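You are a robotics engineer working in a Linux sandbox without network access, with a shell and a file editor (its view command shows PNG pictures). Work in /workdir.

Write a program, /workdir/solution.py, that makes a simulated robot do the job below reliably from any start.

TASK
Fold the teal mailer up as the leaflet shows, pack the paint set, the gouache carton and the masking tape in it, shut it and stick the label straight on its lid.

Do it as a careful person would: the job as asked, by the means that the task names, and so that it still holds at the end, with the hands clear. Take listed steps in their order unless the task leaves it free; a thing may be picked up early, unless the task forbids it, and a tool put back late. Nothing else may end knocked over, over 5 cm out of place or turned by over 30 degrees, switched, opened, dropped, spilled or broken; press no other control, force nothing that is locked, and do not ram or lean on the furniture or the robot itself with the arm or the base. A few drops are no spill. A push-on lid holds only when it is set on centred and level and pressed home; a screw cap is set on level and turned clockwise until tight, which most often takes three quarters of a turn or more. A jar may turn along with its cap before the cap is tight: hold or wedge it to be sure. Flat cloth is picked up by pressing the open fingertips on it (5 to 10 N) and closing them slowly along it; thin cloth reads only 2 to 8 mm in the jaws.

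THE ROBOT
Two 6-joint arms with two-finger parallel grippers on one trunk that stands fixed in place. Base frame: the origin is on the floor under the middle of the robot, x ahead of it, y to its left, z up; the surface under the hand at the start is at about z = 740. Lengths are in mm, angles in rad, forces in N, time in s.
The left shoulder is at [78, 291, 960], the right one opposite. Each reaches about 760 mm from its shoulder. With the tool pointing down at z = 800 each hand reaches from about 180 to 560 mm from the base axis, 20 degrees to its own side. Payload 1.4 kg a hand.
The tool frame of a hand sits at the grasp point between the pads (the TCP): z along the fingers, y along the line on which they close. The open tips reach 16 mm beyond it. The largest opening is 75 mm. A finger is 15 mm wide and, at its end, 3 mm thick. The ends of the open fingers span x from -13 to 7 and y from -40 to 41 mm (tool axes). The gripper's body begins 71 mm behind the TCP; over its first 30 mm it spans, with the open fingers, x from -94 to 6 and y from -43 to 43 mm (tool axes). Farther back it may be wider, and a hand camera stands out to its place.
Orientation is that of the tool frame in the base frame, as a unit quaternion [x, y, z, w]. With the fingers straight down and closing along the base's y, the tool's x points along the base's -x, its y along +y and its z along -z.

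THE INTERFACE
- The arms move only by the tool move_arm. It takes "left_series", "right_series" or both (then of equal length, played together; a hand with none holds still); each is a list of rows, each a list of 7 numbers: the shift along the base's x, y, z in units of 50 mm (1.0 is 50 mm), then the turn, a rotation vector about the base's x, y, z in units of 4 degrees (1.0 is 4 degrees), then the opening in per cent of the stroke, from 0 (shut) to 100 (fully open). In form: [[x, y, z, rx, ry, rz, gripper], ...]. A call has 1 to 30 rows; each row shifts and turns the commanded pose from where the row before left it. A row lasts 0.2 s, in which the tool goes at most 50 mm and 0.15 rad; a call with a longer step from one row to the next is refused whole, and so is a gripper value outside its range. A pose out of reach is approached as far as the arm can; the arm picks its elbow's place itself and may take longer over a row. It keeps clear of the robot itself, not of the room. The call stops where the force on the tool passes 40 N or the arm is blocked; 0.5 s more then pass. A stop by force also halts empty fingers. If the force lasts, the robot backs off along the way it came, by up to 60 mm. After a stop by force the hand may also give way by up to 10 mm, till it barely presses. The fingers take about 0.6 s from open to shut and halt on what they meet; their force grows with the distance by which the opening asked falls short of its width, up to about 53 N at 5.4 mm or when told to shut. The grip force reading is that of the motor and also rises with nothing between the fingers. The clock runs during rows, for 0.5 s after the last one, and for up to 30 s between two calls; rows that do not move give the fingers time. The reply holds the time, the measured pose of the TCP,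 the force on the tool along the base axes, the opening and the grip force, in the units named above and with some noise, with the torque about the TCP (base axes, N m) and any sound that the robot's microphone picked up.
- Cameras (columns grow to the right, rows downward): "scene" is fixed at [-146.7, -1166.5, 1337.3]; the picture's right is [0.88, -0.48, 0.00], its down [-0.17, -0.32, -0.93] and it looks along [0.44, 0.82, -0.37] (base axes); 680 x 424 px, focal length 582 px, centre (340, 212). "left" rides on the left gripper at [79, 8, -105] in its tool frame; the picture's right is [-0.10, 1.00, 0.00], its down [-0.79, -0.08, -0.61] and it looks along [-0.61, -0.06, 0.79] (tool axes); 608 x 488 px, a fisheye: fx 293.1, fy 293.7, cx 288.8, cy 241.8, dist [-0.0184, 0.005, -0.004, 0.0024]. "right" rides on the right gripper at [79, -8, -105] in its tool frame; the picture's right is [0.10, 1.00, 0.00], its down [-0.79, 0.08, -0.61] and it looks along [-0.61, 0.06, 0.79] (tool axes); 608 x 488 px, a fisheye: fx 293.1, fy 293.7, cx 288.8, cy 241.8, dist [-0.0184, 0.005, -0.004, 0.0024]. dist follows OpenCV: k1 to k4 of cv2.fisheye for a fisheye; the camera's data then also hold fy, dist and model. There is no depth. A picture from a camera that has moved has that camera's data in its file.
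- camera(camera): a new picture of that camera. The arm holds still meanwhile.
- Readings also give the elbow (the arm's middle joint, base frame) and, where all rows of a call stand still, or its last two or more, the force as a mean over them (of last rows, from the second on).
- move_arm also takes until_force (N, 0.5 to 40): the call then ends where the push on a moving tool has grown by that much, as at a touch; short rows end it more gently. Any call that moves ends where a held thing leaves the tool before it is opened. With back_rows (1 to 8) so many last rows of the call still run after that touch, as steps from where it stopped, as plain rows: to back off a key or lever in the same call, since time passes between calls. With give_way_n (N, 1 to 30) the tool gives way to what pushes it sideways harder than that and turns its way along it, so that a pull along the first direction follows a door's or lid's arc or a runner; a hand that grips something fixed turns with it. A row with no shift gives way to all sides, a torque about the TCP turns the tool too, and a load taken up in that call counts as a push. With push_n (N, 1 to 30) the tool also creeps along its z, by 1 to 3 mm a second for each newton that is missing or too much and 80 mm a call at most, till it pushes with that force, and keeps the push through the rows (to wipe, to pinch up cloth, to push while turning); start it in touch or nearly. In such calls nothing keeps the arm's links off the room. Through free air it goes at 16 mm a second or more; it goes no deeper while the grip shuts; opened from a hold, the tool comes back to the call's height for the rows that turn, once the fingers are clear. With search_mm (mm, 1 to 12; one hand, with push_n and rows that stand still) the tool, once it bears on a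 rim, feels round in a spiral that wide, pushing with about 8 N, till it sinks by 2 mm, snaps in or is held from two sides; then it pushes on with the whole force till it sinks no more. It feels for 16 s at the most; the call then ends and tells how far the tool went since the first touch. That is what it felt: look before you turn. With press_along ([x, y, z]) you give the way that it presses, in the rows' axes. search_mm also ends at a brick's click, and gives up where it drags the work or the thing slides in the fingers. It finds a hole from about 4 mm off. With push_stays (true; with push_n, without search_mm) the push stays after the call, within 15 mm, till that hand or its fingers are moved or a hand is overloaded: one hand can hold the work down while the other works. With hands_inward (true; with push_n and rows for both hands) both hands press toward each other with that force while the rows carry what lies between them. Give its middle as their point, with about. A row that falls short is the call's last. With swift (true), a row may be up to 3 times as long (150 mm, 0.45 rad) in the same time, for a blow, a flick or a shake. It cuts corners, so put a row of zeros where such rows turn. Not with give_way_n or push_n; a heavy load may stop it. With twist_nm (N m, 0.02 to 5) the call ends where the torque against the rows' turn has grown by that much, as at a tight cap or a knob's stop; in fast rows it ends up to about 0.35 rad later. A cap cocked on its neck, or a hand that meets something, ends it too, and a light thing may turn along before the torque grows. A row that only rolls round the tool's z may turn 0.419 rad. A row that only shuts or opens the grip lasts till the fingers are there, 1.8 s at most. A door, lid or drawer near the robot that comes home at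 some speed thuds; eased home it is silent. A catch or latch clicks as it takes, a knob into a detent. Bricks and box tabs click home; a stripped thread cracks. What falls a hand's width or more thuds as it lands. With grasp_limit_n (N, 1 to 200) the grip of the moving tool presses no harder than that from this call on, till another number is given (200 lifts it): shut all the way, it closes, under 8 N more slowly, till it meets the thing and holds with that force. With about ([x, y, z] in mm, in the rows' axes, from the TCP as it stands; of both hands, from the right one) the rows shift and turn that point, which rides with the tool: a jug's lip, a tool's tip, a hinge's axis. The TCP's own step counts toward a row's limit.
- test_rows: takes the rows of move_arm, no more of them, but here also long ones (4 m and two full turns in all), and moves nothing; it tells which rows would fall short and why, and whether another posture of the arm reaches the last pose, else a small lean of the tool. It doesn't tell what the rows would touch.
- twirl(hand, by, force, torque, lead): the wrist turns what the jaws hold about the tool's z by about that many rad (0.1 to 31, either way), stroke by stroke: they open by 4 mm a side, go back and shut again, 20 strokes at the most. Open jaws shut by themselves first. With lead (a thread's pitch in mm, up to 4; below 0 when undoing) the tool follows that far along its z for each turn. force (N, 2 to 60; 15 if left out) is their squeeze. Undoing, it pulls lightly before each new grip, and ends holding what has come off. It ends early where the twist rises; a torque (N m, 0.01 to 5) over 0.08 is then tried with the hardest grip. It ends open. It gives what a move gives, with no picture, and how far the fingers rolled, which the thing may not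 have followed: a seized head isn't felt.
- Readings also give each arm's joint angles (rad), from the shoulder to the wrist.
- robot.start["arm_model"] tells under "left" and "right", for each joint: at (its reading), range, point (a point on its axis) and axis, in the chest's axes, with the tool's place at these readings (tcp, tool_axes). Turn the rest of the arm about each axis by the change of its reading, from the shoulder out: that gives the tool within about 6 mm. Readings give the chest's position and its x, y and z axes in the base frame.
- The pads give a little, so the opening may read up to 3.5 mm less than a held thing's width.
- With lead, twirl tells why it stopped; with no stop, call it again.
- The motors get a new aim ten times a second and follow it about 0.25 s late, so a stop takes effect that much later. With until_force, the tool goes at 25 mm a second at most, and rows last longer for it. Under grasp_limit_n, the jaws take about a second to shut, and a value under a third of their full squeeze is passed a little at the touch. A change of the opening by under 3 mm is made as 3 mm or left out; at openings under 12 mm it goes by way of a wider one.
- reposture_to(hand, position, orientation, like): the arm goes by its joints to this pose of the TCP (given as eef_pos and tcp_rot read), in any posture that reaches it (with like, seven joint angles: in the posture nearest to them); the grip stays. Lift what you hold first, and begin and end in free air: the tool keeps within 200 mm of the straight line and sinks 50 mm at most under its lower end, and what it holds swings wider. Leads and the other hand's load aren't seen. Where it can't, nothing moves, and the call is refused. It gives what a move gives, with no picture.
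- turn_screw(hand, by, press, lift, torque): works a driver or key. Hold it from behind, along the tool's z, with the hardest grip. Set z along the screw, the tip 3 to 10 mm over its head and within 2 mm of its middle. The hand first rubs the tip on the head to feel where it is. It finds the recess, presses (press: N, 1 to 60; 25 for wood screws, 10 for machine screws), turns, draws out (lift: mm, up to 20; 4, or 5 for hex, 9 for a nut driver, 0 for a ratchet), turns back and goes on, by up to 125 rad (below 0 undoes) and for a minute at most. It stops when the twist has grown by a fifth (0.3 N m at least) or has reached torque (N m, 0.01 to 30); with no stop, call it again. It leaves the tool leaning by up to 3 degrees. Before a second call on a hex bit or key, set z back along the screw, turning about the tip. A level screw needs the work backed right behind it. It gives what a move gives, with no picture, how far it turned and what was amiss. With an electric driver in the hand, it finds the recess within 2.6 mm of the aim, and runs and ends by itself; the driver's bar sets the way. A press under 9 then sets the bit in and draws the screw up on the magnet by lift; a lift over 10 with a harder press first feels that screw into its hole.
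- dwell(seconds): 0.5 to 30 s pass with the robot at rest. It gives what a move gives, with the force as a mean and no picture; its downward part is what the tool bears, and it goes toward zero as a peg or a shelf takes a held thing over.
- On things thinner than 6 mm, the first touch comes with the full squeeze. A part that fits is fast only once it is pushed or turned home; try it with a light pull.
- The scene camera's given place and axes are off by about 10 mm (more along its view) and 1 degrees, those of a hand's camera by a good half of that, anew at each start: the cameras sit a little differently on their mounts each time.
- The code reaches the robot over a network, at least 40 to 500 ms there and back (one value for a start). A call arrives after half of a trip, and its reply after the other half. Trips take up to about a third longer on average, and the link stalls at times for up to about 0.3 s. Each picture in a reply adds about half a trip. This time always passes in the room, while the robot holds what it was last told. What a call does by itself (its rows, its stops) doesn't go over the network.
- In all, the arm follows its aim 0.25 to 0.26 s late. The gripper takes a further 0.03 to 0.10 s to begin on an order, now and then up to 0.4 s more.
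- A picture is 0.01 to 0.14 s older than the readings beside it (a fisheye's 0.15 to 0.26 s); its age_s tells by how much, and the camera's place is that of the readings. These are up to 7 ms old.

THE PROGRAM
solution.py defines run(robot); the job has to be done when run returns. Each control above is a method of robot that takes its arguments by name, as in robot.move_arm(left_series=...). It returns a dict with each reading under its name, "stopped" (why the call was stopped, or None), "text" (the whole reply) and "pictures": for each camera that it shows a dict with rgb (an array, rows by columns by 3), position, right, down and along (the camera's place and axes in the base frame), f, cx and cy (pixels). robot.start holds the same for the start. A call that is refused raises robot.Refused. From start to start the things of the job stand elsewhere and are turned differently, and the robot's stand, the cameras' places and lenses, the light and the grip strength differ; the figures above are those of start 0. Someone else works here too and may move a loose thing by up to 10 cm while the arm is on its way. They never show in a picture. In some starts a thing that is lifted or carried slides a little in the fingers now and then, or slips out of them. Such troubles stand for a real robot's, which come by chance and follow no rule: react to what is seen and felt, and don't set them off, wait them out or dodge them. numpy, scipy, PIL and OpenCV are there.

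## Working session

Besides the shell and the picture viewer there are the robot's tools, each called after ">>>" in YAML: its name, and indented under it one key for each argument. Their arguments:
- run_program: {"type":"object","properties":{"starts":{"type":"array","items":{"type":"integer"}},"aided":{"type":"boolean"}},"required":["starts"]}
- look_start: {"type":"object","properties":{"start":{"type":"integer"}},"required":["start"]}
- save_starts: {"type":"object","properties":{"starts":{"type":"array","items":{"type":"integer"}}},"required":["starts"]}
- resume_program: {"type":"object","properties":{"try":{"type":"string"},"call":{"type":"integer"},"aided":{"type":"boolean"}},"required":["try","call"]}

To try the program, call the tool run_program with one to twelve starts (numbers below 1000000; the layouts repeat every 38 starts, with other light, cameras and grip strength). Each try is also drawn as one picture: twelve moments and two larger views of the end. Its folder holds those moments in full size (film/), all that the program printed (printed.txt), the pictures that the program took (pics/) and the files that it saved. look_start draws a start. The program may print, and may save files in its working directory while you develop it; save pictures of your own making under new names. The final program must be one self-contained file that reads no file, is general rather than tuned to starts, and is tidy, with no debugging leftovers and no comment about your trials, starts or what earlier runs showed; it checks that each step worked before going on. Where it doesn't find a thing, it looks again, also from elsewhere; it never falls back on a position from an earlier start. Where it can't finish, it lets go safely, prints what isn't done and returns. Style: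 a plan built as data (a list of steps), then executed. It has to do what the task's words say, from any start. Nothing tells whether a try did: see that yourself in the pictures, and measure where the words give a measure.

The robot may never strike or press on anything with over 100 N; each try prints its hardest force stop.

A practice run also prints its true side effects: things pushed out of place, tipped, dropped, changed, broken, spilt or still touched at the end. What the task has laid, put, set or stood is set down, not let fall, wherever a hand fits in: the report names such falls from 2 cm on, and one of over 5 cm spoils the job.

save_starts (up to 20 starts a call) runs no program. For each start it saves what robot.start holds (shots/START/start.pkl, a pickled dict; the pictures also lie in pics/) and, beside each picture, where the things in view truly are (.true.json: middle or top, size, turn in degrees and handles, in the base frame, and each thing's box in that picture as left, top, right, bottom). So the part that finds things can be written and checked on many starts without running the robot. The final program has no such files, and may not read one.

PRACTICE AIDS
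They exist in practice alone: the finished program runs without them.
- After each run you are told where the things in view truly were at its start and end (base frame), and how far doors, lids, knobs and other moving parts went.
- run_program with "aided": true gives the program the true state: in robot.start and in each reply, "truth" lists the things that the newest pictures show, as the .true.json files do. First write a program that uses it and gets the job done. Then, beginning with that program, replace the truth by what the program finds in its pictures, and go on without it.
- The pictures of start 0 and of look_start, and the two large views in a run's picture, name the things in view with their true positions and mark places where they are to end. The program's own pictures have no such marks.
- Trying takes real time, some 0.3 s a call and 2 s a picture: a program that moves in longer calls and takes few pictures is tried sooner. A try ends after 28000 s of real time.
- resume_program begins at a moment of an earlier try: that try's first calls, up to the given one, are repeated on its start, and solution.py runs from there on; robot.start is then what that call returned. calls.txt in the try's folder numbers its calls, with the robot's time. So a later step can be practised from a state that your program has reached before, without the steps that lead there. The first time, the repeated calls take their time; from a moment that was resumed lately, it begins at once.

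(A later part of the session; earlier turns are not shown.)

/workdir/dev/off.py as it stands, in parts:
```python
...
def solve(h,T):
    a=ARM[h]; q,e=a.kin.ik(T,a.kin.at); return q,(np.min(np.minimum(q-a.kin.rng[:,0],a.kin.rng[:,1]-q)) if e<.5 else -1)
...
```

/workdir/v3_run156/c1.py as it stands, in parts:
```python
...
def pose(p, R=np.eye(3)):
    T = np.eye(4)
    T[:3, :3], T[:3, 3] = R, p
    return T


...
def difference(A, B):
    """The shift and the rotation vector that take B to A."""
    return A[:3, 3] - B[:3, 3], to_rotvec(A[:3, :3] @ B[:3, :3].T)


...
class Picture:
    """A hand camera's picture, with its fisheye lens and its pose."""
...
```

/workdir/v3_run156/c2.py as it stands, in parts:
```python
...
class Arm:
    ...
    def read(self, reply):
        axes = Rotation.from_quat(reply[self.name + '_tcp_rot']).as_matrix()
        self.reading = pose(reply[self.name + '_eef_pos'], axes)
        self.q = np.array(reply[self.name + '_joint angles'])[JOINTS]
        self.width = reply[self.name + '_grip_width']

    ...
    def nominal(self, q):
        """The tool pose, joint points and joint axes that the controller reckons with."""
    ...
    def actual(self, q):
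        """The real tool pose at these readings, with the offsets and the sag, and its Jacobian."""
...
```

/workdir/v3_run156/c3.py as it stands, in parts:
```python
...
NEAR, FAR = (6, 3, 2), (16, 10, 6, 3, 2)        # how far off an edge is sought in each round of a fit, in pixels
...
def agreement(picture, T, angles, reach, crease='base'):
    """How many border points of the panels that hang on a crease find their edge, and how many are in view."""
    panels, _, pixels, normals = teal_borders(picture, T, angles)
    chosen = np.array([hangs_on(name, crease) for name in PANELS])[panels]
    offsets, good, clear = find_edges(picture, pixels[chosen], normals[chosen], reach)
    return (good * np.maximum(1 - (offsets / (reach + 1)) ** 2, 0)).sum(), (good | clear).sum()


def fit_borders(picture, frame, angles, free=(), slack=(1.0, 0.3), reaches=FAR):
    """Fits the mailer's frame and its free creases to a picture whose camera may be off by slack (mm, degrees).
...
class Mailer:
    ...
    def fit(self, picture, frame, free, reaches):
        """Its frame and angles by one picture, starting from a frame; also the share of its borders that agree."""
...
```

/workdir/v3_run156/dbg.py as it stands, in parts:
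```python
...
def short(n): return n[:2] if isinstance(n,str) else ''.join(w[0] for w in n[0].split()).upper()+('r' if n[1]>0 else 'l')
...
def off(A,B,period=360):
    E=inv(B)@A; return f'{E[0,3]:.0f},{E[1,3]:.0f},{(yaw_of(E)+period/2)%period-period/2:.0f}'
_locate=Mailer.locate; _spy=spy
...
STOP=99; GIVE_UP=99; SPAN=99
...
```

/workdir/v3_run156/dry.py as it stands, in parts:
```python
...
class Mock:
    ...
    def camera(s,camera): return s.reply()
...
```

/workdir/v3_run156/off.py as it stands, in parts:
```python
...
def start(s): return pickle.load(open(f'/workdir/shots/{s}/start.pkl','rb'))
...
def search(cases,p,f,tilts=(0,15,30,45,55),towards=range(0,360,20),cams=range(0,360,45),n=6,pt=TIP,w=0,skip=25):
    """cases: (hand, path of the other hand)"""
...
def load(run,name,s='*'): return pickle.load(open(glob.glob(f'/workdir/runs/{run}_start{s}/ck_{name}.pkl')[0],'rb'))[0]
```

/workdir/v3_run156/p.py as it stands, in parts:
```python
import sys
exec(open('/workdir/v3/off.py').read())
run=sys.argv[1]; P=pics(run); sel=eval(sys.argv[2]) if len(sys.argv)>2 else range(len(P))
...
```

```bash
cd /workdir/runs; grep -n -B14 -A10 "STOP" 155_start50/trace.txt | cut -c1-190; sed -n 278,303p 157_start1163/calls.txt | tr '\n' ';'; echo;  sed -n 268,302p 157_start1164/calls.txt | tr '\n' ';'
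```

```text
261-254 R 232,-14,33 e1,-0,2 w0 | 
262-255 R 222,-3,18 e0,2,2 w0 | 
263-256 R 202,-5,7 e6,0,-3 w0 | Or=-1 @=(401,55,749,-88,5)
264-257 L -88,21,10 e2,-4,2 f1,0,-22 w2 !BEl,FEl R 200,-3,10 e4,2,-1 f-0,-0,1 w0 | Or=6 Tr=4 Ol=1 Ir=3 @=(401,55,743,-88,1)
265-258 R 84,-4,92 e3,1,-2 f-2,-0,-1 w0 | Or=90 Tr=13 Ir=10
266-259 R 80,-3,76 e-9,2,9 f-2,-0,-1 w45 | Tr=39 BEr=91 Ir=13 BEl=90 @=(401,55,742,-88,0)
267-260 R 73,-4,61 e-8,1,7 f-3,-0,-2 w53 | Tr=63
268-261 R 71,-3,51 e-3,2,2 f-3,-0,-3 w47 | Tr=85 Ir=11
269-262 R 70,-4,42 e-4,1,2 f-3,-0,-4 w44 !Or | fr=86 FEr=91 Tr=98 Ir=16
270-263 R 72,-4,36 e-4,1,5 f-3,-0,-4 w38 !Or,Tr | FEr=90 Tr=99 Ir=32 @=(401,55,741,-88,0)
271-264 R 75,-3,27 e-4,2,5 f-3,-0,-4 w32 !Or,Tr,FEr | BEr=90 Ir=48
272-265 R 76,-3,17 e-7,2,4 f-2,-0,-3 w30 !Or,Tr,FEr | Ir=56
273-266 R 78,-2,21 e-12,3,4 w30 !Or,Tr,FEr | Tr=98 Ir=55 BEl=91 @=(401,55,742,-88,0)
274-267 R 83,-1,21 e-7,4,4 w20 !Or,Tr,FEr | FEr=89 Or=89 Tr=86 BEr=89 Ir=78
275:268 R 87,-2,7 e0,0,0 w9 !FEr,Or,Tr | FEr=90 Or=90 Tr=78 BEr=90 Ir=102 @=(406,56,743,-88,1) STOP stopped in row 27 (right hand): the force on the tool passed its limit at 4
276-269 L -91,25,11 e-1,-0,-0 w2 !BEl | 
277-270 L -91,26,11 e-0,0,-0 w27 | Ol=0 @=(405,55,742,-88,1)
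278-271 L -90,-1,59 e1,1,1 w27 | 
279-272 L -279,-123,204 e1,-0,-1 w27 | 
280-274 R 88,-3,7 e0,0,0 w9 !Or,Tr,Ir | @=(404,55,742,-88,0)
281-275 R 92,-4,6 e4,-1,-1 w34 | ba=87 Tr=80 Ir=99 li=-22 @=(404,59,741,-88,0)
282-276 R 95,-35,46 e7,-11,-11 w34 | @=(402,57,741,-89,0)
283-277 R 384,-152,197 e4,-8,-8 w34 | 
284-279 R 183,-29,200 e-1,3,-1 w0 | 
285-   # SEE -2,-0,1 Or=121/90 Tr=0/80 Ir=0/99
278 575.6 s move_arm;279 578.7 s move_arm;280 578.8 s camera;281 580.6 s move_arm;282 583.2 s move_arm;283 584.4 s move_arm;284 586.5 s move_arm;285 588.0 s move_arm;286 594.2 s move_arm;287 596.2 s move_arm;288 597.5 s move_arm;289 599.6 s move_arm;290 601.4 s move_arm;291 602.9 s move_arm;292 604.1 s move_arm;293 605.7 s move_arm;294 606.9 s move_arm;295 609.4 s move_arm;296 614.5 s move_arm;297 615.3 s move_arm;298 616.8 s move_arm;299 618.4 s move_arm;300 621.0 s move_arm;301 621.7 s reposture_to;302 622.5 s move_arm;303 624.0 s move_arm;
268 624.5 s move_arm;269 626.3 s move_arm;270 626.5 s camera;271 628.5 s move_arm;272 630.3 s move_arm;273 632.8 s move_arm;274 633.1 s camera;275 634.9 s move_arm;276 636.0 s move_arm;277 638.0 s move_arm;278 643.4 s move_arm;279 643.7 s camera;280 646.4 s move_arm;281 649.5 s move_arm;282 650.8 s move_arm;283 653.2 s move_arm;284 655.6 s move_arm;285 662.0 s move_arm;286 664.2 s move_arm;287 665.8 s move_arm;288 668.0 s move_arm;289 670.5 s move_arm;290 672.8 s move_arm;291 674.1 s move_arm;292 676.0 s move_arm;293 677.4 s move_arm;294 680.0 s move_arm;295 686.5 s move_arm;296 687.4 s move_arm;297 689.2 s move_arm;298 691.0 s move_arm;299 693.7 s move_arm;300 694.7 s reposture_to;301 695.7 s move_arm;302 697.4 s move_arm;
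```

```bash
cd /workdir/runs; sed -n '/STEP24/,/STEP25/p' 158_start1162/trace.txt | cut -c1-170
```

```text
   # STEP24 shut the lid BEr=90 Wr=87 Tr=82 Ir=98 Or=90 ba=89 li=-35 FEr=90 fl=88 fr=89 BEl=90 Wl=87 FEl=90 Ol=90 Tl=83 Il=97 @=(403,5,741,-82,0)
   # SEE -2,2,-1
   # ACT 24 shut_lid
485 L -190,-26,202 e1,1,0 w0 | 
486 R 75,131,186 e-1,-1,6 w0 | 
487 R 29,144,132 e-1,1,3 w0 | 
488 L -5,-86,64 e-0,1,1 w0 | 
489 L 11,-70,42 e1,2,0 w0 | 
490 L 12,-61,42 e2,1,-0 w0 | fr=90 @=(404,5,741,-82,0)
491 R 19,18,125 e-1,8,6 f-0,-1,-1 w0 !li | li=32
492 R 18,24,115 e-2,16,8 f0,0,-1 w0 | ba=91 li=33
493 R 18,19,112 e-2,11,5 f-0,-0,-2 w0 | li=38 @=(404,4,741,-82,0)
494 R 20,14,108 e-0,7,1 f0,-1,-3 w0 | li=43 @=(404,4,741,-83,0)
495 R 21,14,107 e1,6,0 f0,-1,-3 w0 | li=45 @=(404,3,741,-83,0)
496 R 20,7,98 e0,6,-1 f0,-1,-3 w0 | Wr=88 li=56
497 R 22,5,97 e2,5,-2 f1,-1,-4 w0 | li=58
498 R 22,5,96 e2,4,-3 f1,-1,-4 w0 | 
499 L 11,-79,100 e1,1,0 w0 | @=(403,3,741,-83,0)
500 L 11,-58,90 e1,-2,-1 w0 R 23,2,94 e3,2,-3 f1,-1,-4 w0 | li=62 fl=93
501 L 13,-52,81 e3,-4,-2 f-0,0,0 w0 R 23,1,93 e3,4,-2 f1,-1,-3 w0 | li=63 fl=111
502 L 12,-51,81 e2,-3,-2 f-0,1,0 w0 R 23,0,92 e3,3,-3 f0,-1,-3 w0 | fl=112
503 L 13,-50,82 e3,-3,-1 f-1,1,1 w0 R 23,1,93 e3,3,-2 f0,-1,-3 w0 | fl=114
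504 L 10,-49,81 e-0,-1,-1 f-1,1,1 w0 R 22,0,93 e2,3,-2 f-0,-1,-3 w0 | fl=116 @=(404,4,741,-84,0)
505 L 10,-47,73 e-0,-0,-1 f-1,1,1 w0 R 22,-2,88 e2,4,-1 f-0,-1,-3 w0 | li=67 fl=121
506 L 5,-49,65 e-5,1,-3 f-1,1,1 w0 !fl R 22,-3,84 e2,5,1 f-0,-1,-3 w0 | li=72 fl=120
507 L 6,-50,65 e-4,-0,-3 f-1,0,2 w0 R 22,-4,82 e2,5,-1 f-1,-1,-4 w0 | li=73 fl=118
508 L 5,-52,62 e-5,1,-3 f-1,0,2 w0 R 21,-4,80 e1,7,4 f-1,-1,-4 w0 | li=76 fl=114 @=(404,5,741,-84,0)
509 L 7,-55,61 e-3,-2,-4 f-1,0,2 w0 R 21,-7,77 e1,4,-0 f-1,-1,-4 w0 | li=79 fl=111 @=(404,4,741,-84,0)
510 L 8,-55,62 e-2,-2,-3 f-1,0,3 w0 R 21,-7,77 e1,4,-0 f-1,-1,-5 w0 | fl=110
511 L 7,-54,62 e-3,-1,-3 f-0,1,3 w0 R 21,-7,76 e1,4,-1 f-1,-1,-5 w0 | 
512 L 9,-77,74 e-1,1,1 w0 | Wr=89 li=81 fl=98 @=(401,4,741,-85,0)
513 L -16,-102,108 e-1,0,-1 w0 | 
514 R 20,-12,66 e0,11,8 f-0,-0,-3 w0 | li=90 fl=90 fr=89
515 R 20,-12,65 e-0,12,7 f0,-0,-7 w0 | li=91 fl=89
516 R 20,-11,66 e0,12,8 f0,-0,-12 w0 | 
517 R 20,-2,115 e-0,-0,3 w0 | 
518 R 58,-3,160 e1,-1,2 w0 | Wl=89
519 L -191,-25,200 e-0,2,-1 w0 | 
520 R 180,-53,201 e0,-2,-0 w0 |  370,-9,-43,z75,t0
   # SEE -3,1,-1
   # STEP25 stick the label on BEr=90 Wr=89 Tr=82 Ir=98 Or=90 ba=91 li=91 FEr=90 fl=89 fr=89 BEl=90 Wl=89 FEl=90 Ol=90 Tl=83 Il=97 @=(401,4,741,-85,0)
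```

```bash
cd /workdir/runs; for f in 15[1568]_start*/trace.txt; do grep -B2 -E "f-?0,-?0,-24 |STOP stopped in row 2[0-9].*force" $f | grep -v '^--' | sed -E 's/^[0-9]+ ([LR]) ([-0-9,]+) e[-0-9,]+( f[-0-9,]+)? (w[0-9]+)[^|]*\|(.*)/\2 \4\5/; s/ (FE|BE|O|li|ba|fr|fl|W)[a-z]*=[-0-9]+//g; s/@=\([-0-9,]+\)//; s/[Ss]ound.*click.*/CLICK/; s/ +/ /g' | cut -c1-48 | paste - - - | sed "s/^/${f:9:4} /"; done | head -80
```

```text
1162 81,-6,14 w29 Ir=61 	89,-7,14 w9 Tr=70 Ir=110 	90,-7,13 w9 Tr=81 Ir=100 heard: click, click
1162 -79,-2,20 w30 Tl=98 Il=56 	-83,-2,21 w21 Tl=88 Il=76	-83,-3,19 w16 Tl=76 Il=95 
1162 -90,-2,17 w16 	-89,-3,18 w9 Tl=81 heard: click, click	-87,-4,15 w9 
1163 79,-1,26 w29 Tr=98 Ir=54 	82,-2,26 w20 Tr=89 Ir=74	80,-5,25 w19 Tr=84 Ir=80 
1163 83,-2,26 w18 Tr=81 Ir=85 	88,-2,26 w9 Tr=70 Ir=110 	85,-5,25 w9 Tr=79 Ir=101 
1163 87,-2,25 w16 	89,-1,25 w9 Tr=81 heard: click, click	84,-2,25 w9 
1163 -80,-4,16 w28 Il=59 	-88,-4,16 w9 Il=107 Tl=73 	-90,-4,16 w9 Il=99 Tl=82 heard: click, click
1164 81,0,23 w30 Ir=53 Tr=98 	85,-0,23 w21 Ir=70 Tr=92	82,-2,22 w19 Ir=80 Tr=85 
1164 85,-0,24 w17 Ir=88	89,-0,24 w9 Ir=110 Tr=70	88,-0,23 w9 Ir=107 Tr=73 
1164 90,-1,21 w16 Ir=102 Tr=77	90,-1,21 w9 Tr=78 	88,-2,20 w9 Ir=101 Tr=80 
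1164 90,-3,17 w38 	90,-5,16 w9 Ir=100 Tr=81 heard: click, click	87,-6,16 w9 Ir=99
1164 -82,-4,15 w30 Il=61 	-90,-3,16 w9 Tl=75 Il=105 	-90,-2,16 w9 Tl=81 Il=99 heard: click, clicksed: -e expression #1, char 8: unknown option to 's'
sed: -e expression #1, char 8: unknown option to 's'
sed: -e expression #1, char 8: unknown option to 's'
sed: -e expression #1, char 8: unknown option to 's'
sed: -e expression #1, char 8: unknown option to 's'
sed: -e expression #1, char 8: unknown option to 's'
sed: -e expression #1, char 8: unknown option to 's'
sed: -e expression #1, char 8: unknown option to 's'
sed: -e expression #1, char 8: unknown option to 's'
sed: -e expression #1, char 8: unknown option to 's'
sed: -e expression #1, char 8: unknown option to 's'
sed: -e expression #1, char 8: unknown option to 's'
sed: -e expression #1, char 8: unknown option to 's'
sed: -e expression #1, char 8: unknown option to 's'
sed: -e expression #1, char 8: unknown option to 's'
sed: -e expression #1, char 8: unknown option to 's'
sed: -e expression #1, char 8: unknown option to 's'
sed: -e expression #1, char 8: unknown option to 's'
sed: -e expression #1, char 8: unknown option to 's'
sed: -e expression #1, char 8: unknown option to 's'
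sed: -e expression #1, char 8: unknown option to 's'
sed: -e expression #1, char 8: unknown option to 's'
sed: -e expression #1, char 7: unknown option to 's'
sed: -e expression #1, char 8: unknown option to 's'
sed: -e expression #1, char 10: unknown option to 's'
sed: -e expression #1, char 10: unknown option to 's'
sed: -e expression #1, char 10: unknown option to 's'
sed: -e expression #1, char 10: unknown option to 's'
sed: -e expression #1, char 10: unknown option to 's'
sed: -e expression #1, char 10: unknown option to 's'
sed: -e expression #1, char 10: unknown option to 's'
sed: -e expression #1, char 10: unknown option to 's'
sed: -e expression #1, char 10: unknown option to 's'
sed: -e expression #1, char 10: unknown option to 's'
sed: -e expression #1, char 10: unknown option to 's'
sed: -e expression #1, char 10: unknown option to 's'
```

```bash
cd /workdir/runs; cat > /tmp/dd.py <<'E'
import glob,re,sys
for f in sorted(sum((glob.glob(f'/workdir/runs/{r}_start*/trace.txt') for r in sys.argv[1:]),[])):
    L=[l for l in open(f) if l[0].isdigit()]; o=[]; last=-9
    for i,l in enumerate(L):
        if re.search(r'f-?0,-?0,-24 |STOP stopped in row 2\d.*force',l):
            def s(l):
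                m=re.match(r'\d+ [LR] -?\d+,-?\d+,(-?\d+) .*? ?w(\d+)',l); return f'z{m[1]}w{m[2]}'+('C' if 'click' in l else '')+('STOP' if 'STOP' in l else '')
            o.append(('|| ' if i-last>5 else '')+s(L[i-1])+'>'+s(l)); last=i
    print(f.split('/')[-2],' '.join(o))
E
python /tmp/dd.py 151 155 156 158
```

```text
151_start12 || z20w21>z22w18 z21w9>z23w9 z21w9>z22w9 || z18w9>z19w9C || z19w14>z15w9C
151_start14 || z23w21>z25w19 z24w9>z24w9C || z19w13>z15w9C
151_start17 || z18w22>z21w18 z16w9>z19w9 z17w9>z18w9 || z26w21>z26w20 z26w18>z26w16 z22w9C>z22w9
151_start18 || z21w20>z20w15 z19w9>z18w9 z17w9>z15w9C || z18w9>z15w9C
151_start19 || z20w17>z20w9C || z20w22>z22w20 z20w9>z21w9C
151_start20 || z20w9>z16w9 z19w9>z17w9 z19w9>z17w9 || z26w0>z12w0 z23w0>z11w0 z19w2>z10w2
151_start23 || z27w21>z27w19 z28w17>z23w9C || z17w11>z16w9C
151_start24 || z23w20>z21w17 z23w9>z22w9 z22w9>z20w9 || z15w9C>z15w9 || z20w22>z20w17 z19w9>z19w9 z18w9>z18w9C
151_start28 || z22w21>z22w19 z23w9>z23w9C || z20w19>z16w9C
151_start29 || z21w21>z20w18 z16w9>z16w9C || z20w22>z12w9C
151_start47 || z19w19>z24w9C || z22w21>z22w19 z22w9>z22w9C
151_start86 || z21w22>z22w19 z21w9>z21w9 z18w9>z19w9 || z20w19>z15w9C
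155_start11 || z23w21>z22w19 z23w9>z23w9C
155_start21 || z23w20>z22w17 z24w9>z22w9 z24w9>z22w9 || z18w9>z18w9C || z21w17>z18w9C
155_start30 || z22w22>z22w18 z20w9C>z22w9 || z20w20>z12w9C
155_start31 || z20w21>z21w18 z21w9C>z23w9 || z22w19>z21w15 z18w9>z18w9 z19w9>z17w9C
155_start32 || z20w9>z12w9C || z23w18>z11w9C
155_start33 || z22w21>z23w19 z20w9>z22w9 z20w9>z12w9C || z19w10>z16w9C
155_start36 || z20w14>z15w9C || z20w16>z14w9C
155_start37 || z23w20>z8w12 z16w9C>z16w9 || z19w10>z12w9C
155_start50 || z21w20>z7w9STOP || z15w9C>z16w9 || z20w17>z17w9C
155_start58 || z26w21>z24w20 z27w10>z25w10 z25w11>z22w10C || z20w21>z12w9C
155_start8 || z18w19>z15w9C || z17w22>z9w12 z14w9C>z14w9
155_start86 || z22w12>z21w9C || z18w21>z14w18 z17w9C>z11w9
156_start380 || z20w20>z16w9C || z23w20>z23w16 z20w9C>z21w9
156_start381 || z20w18>z16w9C || z22w16>z16w9C
156_start382 || z22w19>z27w15 z22w9>z27w9 z22w9>z25w9C || z20w19>z16w9C
156_start383 || z19w17>z18w9C || z21w22>z20w19 z22w9>z21w9 z19w9>z18w9 || z16w9>z15w9C
156_start384 || z19w11>z18w9C || z19w21>z20w19 z20w9>z19w9C
156_start385 || z23w20>z24w19 z24w9>z22w9C || z18w13>z10w9C
156_start386 || z21w20>z19w16 z19w9>z16w9 z18w9>z14w9 || z16w9>z13w9C || z22w18>z15w9C
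156_start387 || z27w20>z25w19 z27w17>z25w15 z23w9>z20w9C || z19w21>z17w18 z19w9>z17w9C
156_start389 || z17w9>z19w9C || z22w21>z23w16 z22w9C>z21w9
156_start393 || z21w16>z19w9C || z20w16>z16w9C
156_start395 || z22w22>z27w20 z23w9>z28w9 z21w9C>z25w9 || z20w18>z15w9C
156_start396 || z21w20>z23w15 z16w9>z17w9 z18w9>z19w9 || z16w9>z16w9C || z23w21>z20w18 z22w9>z20w9C
158_start1162 || z14w9>z13w9C || z21w21>z19w16 z18w9C>z15w9
158_start1163 || z26w20>z25w19 z26w9>z25w9 z25w9C>z25w9 || z16w9>z16w9C
158_start1164 || z23w21>z22w19 z24w9>z23w9 z21w9>z20w9 || z16w9C>z16w9 || z16w9>z16w9C
```

```bash
cd /workdir; cat > v3/peek.py <<'E'
def run(robot):
    T={}
    for c in ('scene','left','right'):
        for t in robot.camera(camera=c).get('truth') or []: T[t['name'].replace('teal mailer ','')]=t
    print({k:round(t['now']) for k,t in T.items() if 'now' in t and ('lid' in k or 'flap' in k or 'front wall' in k)},[(t['centre'],t['yaw']) for k,t in T.items() if k=='teal mailer'],robot.start['left_eef_pos'],robot.start['right_eef_pos'])
E
cp v3/peek.py solution.py
```

```text
(no output)
```

>>> resume_program:
  try: "157_start1162"
  call: 476
  aided: true

```text
start 1162: the program ran to its end; ended at 976 s after 3 calls; force stops 0; side effects: pc mailer lid is still touched; picture: runs/159_start1162/film.png
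truly, at the start (base frame, mm): teal mailer middle [516.0, -16.0, 741.0], turned 158.0 degrees; paint set middle [307.0, 214.0, 750.0], turned -177.0 degrees; teal mailer inside top [515.0, -20.0, 743.0], turned 158.0 degrees; gouache carton middle [508.0, 197.0, 751.0], turned 101.0 degrees; masking tape middle [439.0, 384.0, 749.0], turned -137.0 degrees; label middle [424.0, -365.0, 815.0], turned -128.0 degrees; teal mailer right back ear middle [379.0, -51.0, 741.0], turned to 0.0 degrees (shut 90.0, open 0.0); teal mailer right lid wing middle [360.0, -134.0, 741.0], turned to 0.0 degrees (shut 90.0, open 0.0); teal mailer right wall top middle [375.0, 40.0, 741.0], turned to 0.0 degrees (shut 90.0, open 0.0); teal mailer right inner wall middle [347.0, 51.0, 741.0], turned to 0.0 degrees (shut 90.0, open 0.0); teal mailer right outer wall middle [404.0, 29.0, 741.0], turned to -0.0 degrees (shut 90.0, open 0.0); teal mailer back wall middle [485.0, -94.0, 741.0], turned to -0.0 degrees (shut 90.0, open 0.0); teal mailer lid middle [455.0, -171.0, 741.0], turned to -0.0 degrees (shut 90.0, open 0.0); teal mailer right front ear middle [440.0, 103.0, 741.0], turned to -0.0 degrees (shut 90.0, open 0.0); teal mailer tuck flap middle [426.0, -244.0, 741.0], turned to -0.0 degrees (shut 90.0, open 0.0); teal mailer front wall middle [547.0, 62.0, 741.0], turned to 0.0 degrees (shut 90.0, open 0.0)
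truly, at the end (base frame, mm): teal mailer middle [413.0, 5.0, 741.0], turned -84.0 degrees; paint set middle [399.0, 36.0, 753.0], turned 96.0 degrees; label middle [424.0, -365.0, 815.0], turned -128.0 degrees; teal mailer lid middle [414.0, 5.0, 799.0], turned to 86.3 degrees (shut 90.0, open 0.0); teal mailer right wall top middle [423.0, -85.0, 797.0], turned to 82.6 degrees (shut 90.0, open 0.0); teal mailer front wall middle [358.0, -1.0, 769.0], turned to 91.4 degrees (shut 90.0, open 0.0); teal mailer tuck flap middle [343.0, -3.0, 783.0], turned to 49.3 degrees (shut 90.0, open 0.0); teal mailer right lid wing middle [420.0, -78.0, 779.0], turned to 88.7 degrees (shut 90.0, open 0.0); teal mailer right inner wall middle [422.0, -81.0, 770.0], turned to 96.6 degrees (shut 90.0, open 0.0); teal mailer right outer wall middle [423.0, -88.0, 769.0], turned to 89.5 degrees (shut 90.0, open 0.0); teal mailer back wall middle [469.0, 11.0, 769.0], turned to 91.4 degrees (shut 90.0, open 0.0); teal mailer left lid wing middle [403.0, 86.0, 779.0], turned to 88.7 degrees (shut 90.0, open 0.0); teal mailer left wall top middle [404.0, 94.0, 797.0], turned to 82.8 degrees (shut 90.0, open 0.0); teal mailer left inner wall middle [404.0, 91.0, 770.0], turned to 96.4 degrees (shut 90.0, open 0.0); teal mailer left front ear middle [373.0, 91.0, 767.0], turned to 89.5 degrees (shut 90.0, open 0.0); teal mailer left outer wall middle [404.0, 98.0, 769.0], turned to 89.5 degrees (shut 90.0, open 0.0)
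truly, parts that move: teal mailer right back ear turns from 90 (shut) to 0 (open) degrees: 0 at the start, -7.9 to 158.3 on the way, 89.5 at the end; teal mailer right lid wing turns from 90 (shut) to 0 (open) degrees: 0 at the start, 0 to 161.9 on the way, 88.7 at the end; teal mailer right wall top turns from 90 (shut) to 0 (open) degrees: 0 at the start, -0.2 to 99 on the way, 82.6 at the end; teal mailer right inner wall turns from 90 (shut) to 0 (open) degrees: 0 at the start, 0 to 99.1 on the way, 96.6 at the end; teal mailer right outer wall turns from 90 (shut) to 0 (open) degrees: -0 at the start, -1 to 90.5 on the way, 89.5 at the end; teal mailer back wall turns from 90 (shut) to 0 (open) degrees: -0 at the start, -0 to 138.5 on the way, 91.4 at the end; teal mailer lid turns from 90 (shut) to 0 (open) degrees: -0 at the start, -62.8 to 86.3 on the way, 86.3 at the end; teal mailer right front ear turns from 90 (shut) to 0 (open) degrees: -0 at the start, -78.4 to 172 on the way, 89.5 at the end
{'lid': 86, 'front wall': 91, 'tuck flap': 49, 'right lid wing': 89, 'left lid wing': 89} [([413.0, 5.0, 741.0], -84.0)] [288.5, 4.3, 858.1] [396.3, -31.6, 812.0]
```

>>> resume_program:
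  try: "159_start1162"
  call: 471
  aided: true

```text
start 1162: the program ran to its end; ended at 964 s after 3 calls; force stops 0; side effects: pc mailer lid is still touched; pc mailer flap is still touched; picture: runs/160_start1162/film.png
truly, at the start (base frame, mm): teal mailer middle [516.0, -16.0, 741.0], turned 158.0 degrees; paint set middle [307.0, 214.0, 750.0], turned -177.0 degrees; teal mailer inside top [515.0, -20.0, 743.0], turned 158.0 degrees; gouache carton middle [508.0, 197.0, 751.0], turned 101.0 degrees; masking tape middle [439.0, 384.0, 749.0], turned -137.0 degrees; label middle [424.0, -365.0, 815.0], turned -128.0 degrees; teal mailer right back ear middle [379.0, -51.0, 741.0], turned to 0.0 degrees (shut 90.0, open 0.0); teal mailer right lid wing middle [360.0, -134.0, 741.0], turned to 0.0 degrees (shut 90.0, open 0.0); teal mailer right wall top middle [375.0, 40.0, 741.0], turned to 0.0 degrees (shut 90.0, open 0.0); teal mailer right inner wall middle [347.0, 51.0, 741.0], turned to 0.0 degrees (shut 90.0, open 0.0); teal mailer right outer wall middle [404.0, 29.0, 741.0], turned to -0.0 degrees (shut 90.0, open 0.0); teal mailer back wall middle [485.0, -94.0, 741.0], turned to -0.0 degrees (shut 90.0, open 0.0); teal mailer lid middle [455.0, -171.0, 741.0], turned to -0.0 degrees (shut 90.0, open 0.0); teal mailer right front ear middle [440.0, 103.0, 741.0], turned to -0.0 degrees (shut 90.0, open 0.0); teal mailer tuck flap middle [426.0, -244.0, 741.0], turned to -0.0 degrees (shut 90.0, open 0.0); teal mailer front wall middle [547.0, 62.0, 741.0], turned to 0.0 degrees (shut 90.0, open 0.0)
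truly, at the end (base frame, mm): teal mailer middle [416.0, 6.0, 741.0], turned -83.0 degrees; paint set middle [400.0, 37.0, 753.0], turned 97.0 degrees; label middle [424.0, -365.0, 815.0], turned -128.0 degrees; teal mailer tuck flap middle [355.0, -1.0, 787.0], turned to 78.1 degrees (shut 90.0, open 0.0); teal mailer lid middle [416.0, 6.0, 803.0], turned to 81.6 degrees (shut 90.0, open 0.0); teal mailer front wall middle [360.0, 0.0, 769.0], turned to 91.4 degrees (shut 90.0, open 0.0); teal mailer right lid wing middle [422.0, -76.0, 783.0], turned to 88.6 degrees (shut 90.0, open 0.0); teal mailer right wall top middle [426.0, -84.0, 797.0], turned to 82.6 degrees (shut 90.0, open 0.0); teal mailer right inner wall middle [425.0, -80.0, 770.0], turned to 96.6 degrees (shut 90.0, open 0.0); teal mailer right outer wall middle [426.0, -87.0, 769.0], turned to 89.5 degrees (shut 90.0, open 0.0); teal mailer back wall middle [471.0, 12.0, 769.0], turned to 91.4 degrees (shut 90.0, open 0.0); teal mailer left front ear middle [375.0, 92.0, 767.0], turned to 89.5 degrees (shut 90.0, open 0.0); teal mailer left lid wing middle [403.0, 88.0, 783.0], turned to 88.6 degrees (shut 90.0, open 0.0); teal mailer left wall top middle [405.0, 96.0, 797.0], turned to 82.8 degrees (shut 90.0, open 0.0); teal mailer left inner wall middle [406.0, 92.0, 770.0], turned to 96.4 degrees (shut 90.0, open 0.0); teal mailer left outer wall middle [405.0, 99.0, 769.0], turned to 89.5 degrees (shut 90.0, open 0.0)
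truly, parts that move: teal mailer right back ear turns from 90 (shut) to 0 (open) degrees: 0 at the start, -7.9 to 158.3 on the way, 89.5 at the end; teal mailer right lid wing turns from 90 (shut) to 0 (open) degrees: 0 at the start, 0 to 161.9 on the way, 88.6 at the end; teal mailer right wall top turns from 90 (shut) to 0 (open) degrees: 0 at the start, -0.2 to 99 on the way, 82.6 at the end; teal mailer right inner wall turns from 90 (shut) to 0 (open) degrees: 0 at the start, 0 to 99.1 on the way, 96.6 at the end; teal mailer right outer wall turns from 90 (shut) to 0 (open) degrees: -0 at the start, -1 to 90.5 on the way, 89.5 at the end; teal mailer back wall turns from 90 (shut) to 0 (open) degrees: -0 at the start, -0 to 138.5 on the way, 91.4 at the end; teal mailer lid turns from 90 (shut) to 0 (open) degrees: -0 at the start, -62.8 to 81.6 on the way, 81.6 at the end; teal mailer right front ear turns from 90 (shut) to 0 (open) degrees: -0 at the start, -78.4 to 172 on the way, 89.5 at the end
{'tuck flap': 78, 'lid': 82, 'front wall': 91, 'right lid wing': 89, 'left lid wing': 89} [([416.0, 6.0, 741.0], -83.0)] [343.2, -11.0, 817.6] [401.1, -28.0, 820.2]
```

>>> resume_program:
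  try: "159_start1162"
  call: 465
  aided: true

```text
start 1162: the program ran to its end; ended at 957 s after 3 calls; force stops 0; side effects: pc mailer lid is still touched; pc mailer flap is still touched; picture: runs/161_start1162/film.png
truly, at the start (base frame, mm): teal mailer middle [516.0, -16.0, 741.0], turned 158.0 degrees; paint set middle [307.0, 214.0, 750.0], turned -177.0 degrees; teal mailer inside top [515.0, -20.0, 743.0], turned 158.0 degrees; gouache carton middle [508.0, 197.0, 751.0], turned 101.0 degrees; masking tape middle [439.0, 384.0, 749.0], turned -137.0 degrees; label middle [424.0, -365.0, 815.0], turned -128.0 degrees; teal mailer right back ear middle [379.0, -51.0, 741.0], turned to 0.0 degrees (shut 90.0, open 0.0); teal mailer right lid wing middle [360.0, -134.0, 741.0], turned to 0.0 degrees (shut 90.0, open 0.0); teal mailer right wall top middle [375.0, 40.0, 741.0], turned to 0.0 degrees (shut 90.0, open 0.0); teal mailer right inner wall middle [347.0, 51.0, 741.0], turned to 0.0 degrees (shut 90.0, open 0.0); teal mailer right outer wall middle [404.0, 29.0, 741.0], turned to -0.0 degrees (shut 90.0, open 0.0); teal mailer back wall middle [485.0, -94.0, 741.0], turned to -0.0 degrees (shut 90.0, open 0.0); teal mailer lid middle [455.0, -171.0, 741.0], turned to -0.0 degrees (shut 90.0, open 0.0); teal mailer right front ear middle [440.0, 103.0, 741.0], turned to -0.0 degrees (shut 90.0, open 0.0); teal mailer tuck flap middle [426.0, -244.0, 741.0], turned to -0.0 degrees (shut 90.0, open 0.0); teal mailer front wall middle [547.0, 62.0, 741.0], turned to 0.0 degrees (shut 90.0, open 0.0)
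truly, at the end (base frame, mm): teal mailer middle [416.0, 6.0, 741.0], turned -83.0 degrees; paint set middle [400.0, 37.0, 753.0], turned 97.0 degrees; gouache carton middle [454.0, 13.0, 754.0], turned 97.0 degrees; label middle [424.0, -365.0, 815.0], turned -128.0 degrees; teal mailer tuck flap middle [361.0, 0.0, 809.0], turned to 93.5 degrees (shut 90.0, open 0.0); teal mailer lid middle [419.0, 7.0, 814.0], turned to 69.8 degrees (shut 90.0, open 0.0); teal mailer front wall middle [360.0, 0.0, 769.0], turned to 91.3 degrees (shut 90.0, open 0.0); teal mailer right lid wing middle [421.0, -76.0, 796.0], turned to 88.3 degrees (shut 90.0, open 0.0); teal mailer right wall top middle [426.0, -83.0, 797.0], turned to 82.6 degrees (shut 90.0, open 0.0); teal mailer right inner wall middle [426.0, -80.0, 770.0], turned to 96.6 degrees (shut 90.0, open 0.0); teal mailer right outer wall middle [426.0, -87.0, 769.0], turned to 89.5 degrees (shut 90.0, open 0.0); teal mailer back wall middle [471.0, 13.0, 769.0], turned to 91.4 degrees (shut 90.0, open 0.0); teal mailer left lid wing middle [402.0, 88.0, 796.0], turned to 88.3 degrees (shut 90.0, open 0.0); teal mailer left front ear middle [374.0, 92.0, 767.0], turned to 89.5 degrees (shut 90.0, open 0.0); teal mailer left wall top middle [405.0, 96.0, 797.0], turned to 82.8 degrees (shut 90.0, open 0.0); teal mailer left inner wall middle [405.0, 92.0, 770.0], turned to 96.4 degrees (shut 90.0, open 0.0)
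truly, parts that move: teal mailer right back ear turns from 90 (shut) to 0 (open) degrees: 0 at the start, -7.9 to 158.3 on the way, 89.5 at the end; teal mailer right lid wing turns from 90 (shut) to 0 (open) degrees: 0 at the start, 0 to 161.9 on the way, 88.3 at the end; teal mailer right wall top turns from 90 (shut) to 0 (open) degrees: 0 at the start, -0.2 to 99 on the way, 82.6 at the end; teal mailer right inner wall turns from 90 (shut) to 0 (open) degrees: 0 at the start, 0 to 99.1 on the way, 96.6 at the end; teal mailer right outer wall turns from 90 (shut) to 0 (open) degrees: -0 at the start, -1 to 90.5 on the way, 89.5 at the end; teal mailer back wall turns from 90 (shut) to 0 (open) degrees: -0 at the start, -0 to 138.5 on the way, 91.4 at the end; teal mailer lid turns from 90 (shut) to 0 (open) degrees: -0 at the start, -62.8 to 69.8 on the way, 69.8 at the end; teal mailer right front ear turns from 90 (shut) to 0 (open) degrees: -0 at the start, -78.4 to 172 on the way, 89.5 at the end
{'tuck flap': 94, 'lid': 70, 'front wall': 91, 'right lid wing': 88, 'left lid wing': 88} [([416.0, 6.0, 741.0], -83.0)] [345.5, -8.2, 824.6] [408.0, -26.0, 835.1]
```

>>> resume_program:
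  try: "159_start1162"
  call: 452
  aided: true

```text
start 1162: the program ran to its end; ended at 935 s after 3 calls; force stops 0; side effects: none; picture: runs/162_start1162/film.png
truly, at the start (base frame, mm): teal mailer middle [516.0, -16.0, 741.0], turned 158.0 degrees; paint set middle [307.0, 214.0, 750.0], turned -177.0 degrees; teal mailer inside top [515.0, -20.0, 743.0], turned 158.0 degrees; gouache carton middle [508.0, 197.0, 751.0], turned 101.0 degrees; masking tape middle [439.0, 384.0, 749.0], turned -137.0 degrees; label middle [424.0, -365.0, 815.0], turned -128.0 degrees; teal mailer right back ear middle [379.0, -51.0, 741.0], turned to 0.0 degrees (shut 90.0, open 0.0); teal mailer right lid wing middle [360.0, -134.0, 741.0], turned to 0.0 degrees (shut 90.0, open 0.0); teal mailer right wall top middle [375.0, 40.0, 741.0], turned to 0.0 degrees (shut 90.0, open 0.0); teal mailer right inner wall middle [347.0, 51.0, 741.0], turned to 0.0 degrees (shut 90.0, open 0.0); teal mailer right outer wall middle [404.0, 29.0, 741.0], turned to -0.0 degrees (shut 90.0, open 0.0); teal mailer back wall middle [485.0, -94.0, 741.0], turned to -0.0 degrees (shut 90.0, open 0.0); teal mailer lid middle [455.0, -171.0, 741.0], turned to -0.0 degrees (shut 90.0, open 0.0); teal mailer right front ear middle [440.0, 103.0, 741.0], turned to -0.0 degrees (shut 90.0, open 0.0); teal mailer tuck flap middle [426.0, -244.0, 741.0], turned to -0.0 degrees (shut 90.0, open 0.0); teal mailer front wall middle [547.0, 62.0, 741.0], turned to 0.0 degrees (shut 90.0, open 0.0)
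truly, at the end (base frame, mm): teal mailer middle [404.0, 5.0, 741.0], turned -81.0 degrees; paint set middle [389.0, 35.0, 753.0], turned 98.0 degrees; teal mailer inside top [408.0, 5.0, 743.0], turned -81.0 degrees; gouache carton middle [444.0, 12.0, 754.0], turned 99.0 degrees; masking tape middle [399.0, -34.0, 752.0], turned 142.0 degrees; label middle [424.0, -365.0, 815.0], turned -128.0 degrees; teal mailer front wall middle [348.0, -4.0, 769.0], turned to 89.1 degrees (shut 90.0, open 0.0); teal mailer tuck flap middle [504.0, 21.0, 900.0], turned to 88.1 degrees (shut 90.0, open 0.0); teal mailer lid middle [492.0, 19.0, 841.0], turned to -34.6 degrees (shut 90.0, open 0.0); teal mailer right lid wing middle [489.0, -65.0, 854.0], turned to 87.5 degrees (shut 90.0, open 0.0); teal mailer right front ear middle [386.0, -89.0, 768.0], turned to 89.5 degrees (shut 90.0, open 0.0); teal mailer left front ear middle [358.0, 89.0, 768.0], turned to 89.5 degrees (shut 90.0, open 0.0); teal mailer right inner wall middle [417.0, -81.0, 770.0], turned to 96.6 degrees (shut 90.0, open 0.0); teal mailer left inner wall middle [390.0, 90.0, 770.0], turned to 96.4 degrees (shut 90.0, open 0.0); teal mailer right wall top middle [418.0, -84.0, 797.0], turned to 82.6 degrees (shut 90.0, open 0.0); teal mailer left wall top middle [390.0, 94.0, 797.0], turned to 82.8 degrees (shut 90.0, open 0.0)
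truly, parts that move: teal mailer right back ear turns from 90 (shut) to 0 (open) degrees: 0 at the start, -7.9 to 158.3 on the way, 89.5 at the end; teal mailer right lid wing turns from 90 (shut) to 0 (open) degrees: 0 at the start, 0 to 161.9 on the way, 87.5 at the end; teal mailer right wall top turns from 90 (shut) to 0 (open) degrees: 0 at the start, -0.2 to 99 on the way, 82.6 at the end; teal mailer right inner wall turns from 90 (shut) to 0 (open) degrees: 0 at the start, 0 to 99.1 on the way, 96.6 at the end; teal mailer right outer wall turns from 90 (shut) to 0 (open) degrees: -0 at the start, -1 to 90.5 on the way, 89.5 at the end; teal mailer back wall turns from 90 (shut) to 0 (open) degrees: -0 at the start, -0 to 138.5 on the way, 89.2 at the end; teal mailer lid turns from 90 (shut) to 0 (open) degrees: -0 at the start, -62.8 to 24.3 on the way, -34.6 at the end; teal mailer right front ear turns from 90 (shut) to 0 (open) degrees: -0 at the start, -78.4 to 172 on the way, 89.5 at the end
{'front wall': 89, 'tuck flap': 88, 'lid': -35, 'right lid wing': 88} [([404.0, 5.0, 741.0], -81.0)] [321.9, -17.5, 792.6] [553.6, -14.4, 879.9]
```

```bash
cat > /tmp/tk.py <<'E'
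import glob,re,sys
for f in sorted(sum((glob.glob(f'/workdir/runs/{r}_start*/trace.txt') for r in sys.argv[1:]),[])):
    S={}; o=[]; on=False; x0=None
    for l in open(f):
        if 'SEE' not in l:
            for k,v in re.findall(r'(li|fl|fr|ba)=(-?\d+)',l): S[k]=int(v)
            m=re.search(r'@=\((\d+)',l)
            if m: S['x']=int(m[1])
        if 'shut_lid' in l: on=True; x0=S['x']; o.append('||'); n=0; both=False
        if 'stick the label' in l: on=False
        if on and l[0].isdigit():
            n+=1
            if ' L ' in l and ' R ' in l: o.append(f"{S['li']}/{S['fl']}"); both=True; dx=S['x']-x0
            elif ' R ' in l and n>6 and not both and re.search(r' f-?\d',l): o.append(f"{S['li']}")
            elif both and n<100: o.append(f'dx{dx}'); n=100
    print(f.split('/')[-2][4:].replace('start',''),' '.join(o))
E
python /tmp/tk.py 151 155 156 158
```

```text
12 || 31 36 44 46 55 55 39/101 39/101 38/101 38/101 41/111 40/115 40/116 40/116 43/122 44/130 44/133 44/133 45/135 47/135 47/135 47/136 48/135 48/134 48/134 48/134 dx-28 || 40 44 45 46 54 56 56 ||
14 || 31 37 41 45 55 55 51/103 51/103 51/104 52/104 57/112 57/113 57/117 57/117 63/119 64/120 64/120 64/121 68/122 68/121 70/121 71/121 74/120 77/119 77/118 78/118 dx-2
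17 || 32 37 42 44 56 56 52/98 52/99 53/101 53/101 58/110 59/112 63/114 64/115 64/115 65/115 69/115 71/115 72/115 75/114 78/113 dx0
18 || 30 36 41 44 53 57 57 52/101 52/103 53/103 54/102 58/110 58/113 58/116 58/116 63/118 63/118 64/119 64/119 69/119 70/119 75/118 76/117 77/117 77/117 dx0
19 || 29 35 40 42 52 53 53 48/106 48/107 48/108 51/108 52/117 53/117 53/118 53/119 59/122 59/122 61/123 66/123 68/123 72/123 74/124 dx-5
20 
23 || 31 36 42 47 60 60 54/98 54/100 54/100 55/100 60/110 60/110 60/112 63/116 63/117 65/118 65/118 70/118 71/118 72/117 72/117 75/116 78/115 78/115 78/115 dx-1 ||
24 || 31 38 40 43 54 54 50/103 50/104 50/105 50/105 52/116 54/116 56/116 61/119 61/119 62/120 68/120 68/120 72/121 74/120 75/120 dx-4
28 || 32 38 42 45 53 53 51/102 51/104 51/105 52/106 56/114 57/115 57/116 62/120 63/121 64/121 69/121 70/120 75/120 76/120 dx-2
29 || 32 41 42 44 54 58 58 52/99 52/101 53/102 55/101 60/110 60/113 65/117 70/115 71/115 74/114 76/113 76/113 76/113 dx-1
47 || 29 35 41 44 53 56 56 51/101 51/101 52/100 52/100 56/107 57/109 57/112 57/112 61/114 64/114 68/115 70/114 73/114 77/112 dx-1
86 || 32 36 43 47 54 54 54 44/102 43/103 43/103 43/103 46/110 47/111 46/116 46/118 49/121 50/124 50/125 50/124 54/123 54/123 54/123 54/124 55/124 56/124 56/124 56/126 dx-16 || 49 55 57 57 57/91 58/91 63/100 63/102 64/103 64/103 64/103 64/103 64/103 64/103 63/103 63/103 dx4 || 49 52 55 55 56/96 56/96 58/94 62/105 62/107 66/110 67/110 70/110 71/109 73/108 76/106 78/105 dx2
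11 || 31 32 38 40 43 54 58 58 61/95 63/100 63/113 62/114 68/117 72/117 72/116 72/115 73/115 78/111 78/110 79/109 dx1
21 || 31 32 41 44 45 56 56 60/96 62/112 62/114 62/116 66/120 72/119 76/115 77/113 dx0
30 || 29 30 38 41 44 53 55 59 59 62/94 61/97 61/100 61/118 61/119 65/120 65/120 71/120 71/119 74/118 77/115 78/115 dx-1
31 || 32 34 42 43 45 52 54 54 54/107 57/123 63/125 64/125 68/124 68/124 73/122 76/120 dx-4
32 || 32 32 38 40 41 50 54 54 59/96 59/100 60/115 60/119 65/120 68/120 70/119 75/117 77/116 dx-2
33 || 33 35 40 43 44 53 56 56 60/98 63/113 63/113 62/115 66/116 67/116 72/115 72/114 77/111 78/108 dx3
36 || 30 31 35 37 42 51 53 53 54 54 53/106 53/110 54/122 54/124 59/126 60/126 60/126 60/126 66/126 67/126 68/126 68/126 72/125 74/124 dx-6
37 || 32 33 39 41 43 55 56 56 59/99 60/101 63/116 63/118 62/120 65/123 65/123 66/123 70/120 71/119 72/119 77/116 79/115 79/115 79/115 dx0
50 || 30 32 35 39 42 52 53 55 56 58/98 61/115 60/119 60/120 66/121 70/119 70/118 70/117 75/115 77/112 77/112 dx-1
58 || 30 31 38 39 41 53 56 56 55/109 55/113 55/118 54/121 54/131 56/130 56/129 56/129 56/129 57/129 58/127 59/128 60/127 70/129 71/128 72/128 72/128 dx-12
8 || 31 31 37 40 42 49 52 52 54/104 56/116 56/119 61/123 61/124 61/126 62/125 66/125 68/126 68/125 74/123 76/122 dx-4
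86 || 30 31 34 38 43 52 56 56 59/97 60/100 63/117 62/119 66/121 71/120 71/120 75/117 76/115 78/112 79/112 dx0
380 || 30 32 40 41 42 50 55 55 57/99 60/114 60/115 60/116 64/119 69/118 71/117 75/115 76/114 76/114 77/113 dx-2
381 || 31 31 38 40 42 52 54 54 54 52/111 52/114 52/118 54/130 53/130 59/134 63/132 63/131 64/131 65/131 69/129 71/128 72/128 72/128 dx-13
382 || 30 32 35 39 40 51 54 54 54 49/108 48/110 45/114 44/116 47/127 49/129 49/129 49/129 54/131 54/130 55/131 55/131 59/132 63/133 63/134 63/134 68/131 68/131 68/131 68/131 dx-12 ||
383 || 32 32 40 43 46 56 56 59/96 63/113 63/113 63/115 68/119 68/119 71/117 72/117 72/116 76/113 77/110 78/110 dx1
384 || 29 30 34 37 40 52 52 53 53 53/99 53/102 55/106 58/123 58/124 64/127 64/127 69/126 69/126 72/124 74/123 75/122 75/122 dx-5
385 || 32 33 39 41 43 50 55 55 58/96 59/114 59/116 59/118 63/120 64/121 69/121 70/121 74/119 76/117 dx-2
386 || 32 32 39 45 54 55 55 57/100 57/104 60/117 60/119 60/122 64/126 64/126 64/126 64/126 70/125 72/123 75/121 77/119 dx-3
387 || 30 31 36 40 42 56 56 58/95 62/112 62/118 68/118 68/118 68/119 73/116 74/113 76/112 77/111 77/110 dx1
389 || 30 31 36 38 42 50 54 54 60/97 60/103 58/107 59/122 61/124 61/124 61/125 61/125 67/125 68/125 69/124 70/124 75/123 77/122 77/122 77/122 dx-6
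393 || 30 32 37 42 44 51 55 55 56/102 59/116 59/118 59/120 65/121 69/121 69/120 70/120 71/121 75/120 76/120 78/119 dx-2
395 || 31 33 41 42 45 54 57 57 59/94 59/97 62/114 62/120 68/121 72/116 73/115 76/110 78/109 dx0
396 || 33 33 42 43 46 56 58 58 60/92 63/105 63/110 63/114 68/116 71/116 72/116 72/115 73/114 77/112 80/109 dx-1
1162 || 32 33 38 43 45 56 58 58 62/93 63/111 63/112 63/114 63/116 67/121 72/120 73/118 76/114 79/111 79/110 79/110 dx1
1163 || 30 30 40 43 44 55 57 57 60/93 62/96 62/99 64/116 64/117 68/119 71/118 72/117 72/117 73/117 76/116 78/115 78/114 dx3
1164 || 32 34 40 43 45 53 54 55 58 58 61/95 64/112 64/113 62/113 68/115 72/113 75/107 76/106 77/105 77/104 dx3
```

```bash
cd /workdir/v3; cat ../runs/157_start1162/pics/534_right.json | tr -d ' \n' | cut -c1-600; echo; cat > /tmp/a.py <<'E'
exec(open('/workdir/v3/off.py').read())
from scipy.optimize import least_squares
def rawpic(job,run,name):
    d=json.load(open(f'/workdir/runs/{run}/pics/{name}.json')); d['rgb']=cv2.imread(f'/workdir/runs/{run}/pics/{name}.png')[...,::-1].copy()
    p=Picture(d); a=getattr(job.rig,name.split('_')[1]); T=p.pose@inv(a.given_mount)
    q=least_squares(lambda q:np.concatenate(difference(a.nominal(q)[0],T))*np.repeat([1,100],3),a.solve(T,a.rest)[0]).x
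    p.pose=a.actual(q)[0]@a.mount; return p
if __name__=='__main__':
  for n in '534_right','535_left':
    job=load(158,'24.1',1162); m=job.mailer
    p=rawpic(job,'157_start1162',n)
    print({short(k):round(v) for k,v in m.angles.items()})
    for reaches in NEAR,FAR:
        F,A,T=fit_borders(p,m.frame,m.angles,('lid',),reaches=reaches)
        print(off(F,m.frame),A['lid'],agreement(p,T,A,2,'lid'),agreement(p,T,A,2))
        s,F,A=m.fit(p,m.frame,('lid',),reaches); print('  ->',s,off(F,m.frame),A['lid'])
        print([(a,*np.round(agreement(p,T,{**A,'lid':a},5,'lid')).astype(int).tolist()) for a in range(30,91,6)])
    print(_locate(m,p,('lid',)),m.angles['lid'])
E
python /tmp/a.py
```

```text
{"position":[285.0,-227.6,1040.2],"right":[-0.1357,0.9376,0.32],"down":[0.7077,-0.1343,0.6935],"along":[0.6933,0.3207,-0.6454],"f":293.1,"cx":288.8,"cy":241.8,"fy":293.7,"dist":[-0.0184,0.005,-0.004,0.0024],"model":"fisheye","age_s":0.203}

{'ba': 91, 'fr': 89, 'li': 90, 'fl': 89, 'FEr': 90, 'BEr': 90, 'Wr': 86, 'Or': 88, 'Tr': 82, 'Ir': 98, 'FEl': 90, 'BEl': 90, 'Wl': 86, 'Ol': 89, 'Tl': 82, 'Il': 98}
0,13,-2 98.60466233077608 (np.float64(31.709028734396668), np.int64(32)) (np.float64(126.59127253274949), np.int64(154))
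  -> 0.820504781803075 0,13,-2 91
[(30, 5, 89), (36, 15, 86), (42, 41, 78), (48, 46, 73), (54, 58, 66), (60, 43, 61), (66, 39, 63), (72, 37, 60), (78, 35, 55), (84, 34, 39), (90, 32, 32)]
0,13,-2 98.72697713200014 (np.float64(31.673549595556416), np.int64(32)) (np.float64(126.58350328356707), np.int64(154))
  -> 0.820373066013068 0,13,-2 91
[(30, 5, 89), (36, 15, 86), (42, 41, 78), (48, 46, 73), (54, 56, 65), (60, 43, 61), (66, 39, 63), (72, 37, 60), (78, 35, 55), (84, 34, 39), (90, 32, 32)]
True 91
{'ba': 91, 'fr': 89, 'li': 90, 'fl': 89, 'FEr': 90, 'BEr': 90, 'Wr': 86, 'Or': 88, 'Tr': 82, 'Ir': 98, 'FEl': 90, 'BEl': 90, 'Wl': 86, 'Ol': 89, 'Tl': 82, 'Il': 98}
6,13,-1 98.1495364789284 (np.float64(31.65291896290538), np.int64(32)) (np.float64(122.6852494477302), np.int64(147))
  -> 0.8331533662269437 6,13,-1 91
[(30, 6, 90), (36, 24, 87), (42, 35, 74), (48, 46, 72), (54, 56, 64), (60, 46, 63), (66, 42, 64), (72, 39, 62), (78, 37, 57), (84, 34, 41), (90, 32, 32)]
6,13,-1 98.19475030571147 (np.float64(31.626085248311647), np.int64(32)) (np.float64(122.65579168110878), np.int64(147))
  -> 0.83283106132793 6,13,-1 91
[(30, 6, 90), (36, 24, 87), (42, 35, 74), (48, 46, 72), (54, 56, 64), (60, 46, 63), (66, 41, 64), (72, 39, 62), (78, 37, 57), (84, 34, 41), (90, 32, 32)]
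True 91
```

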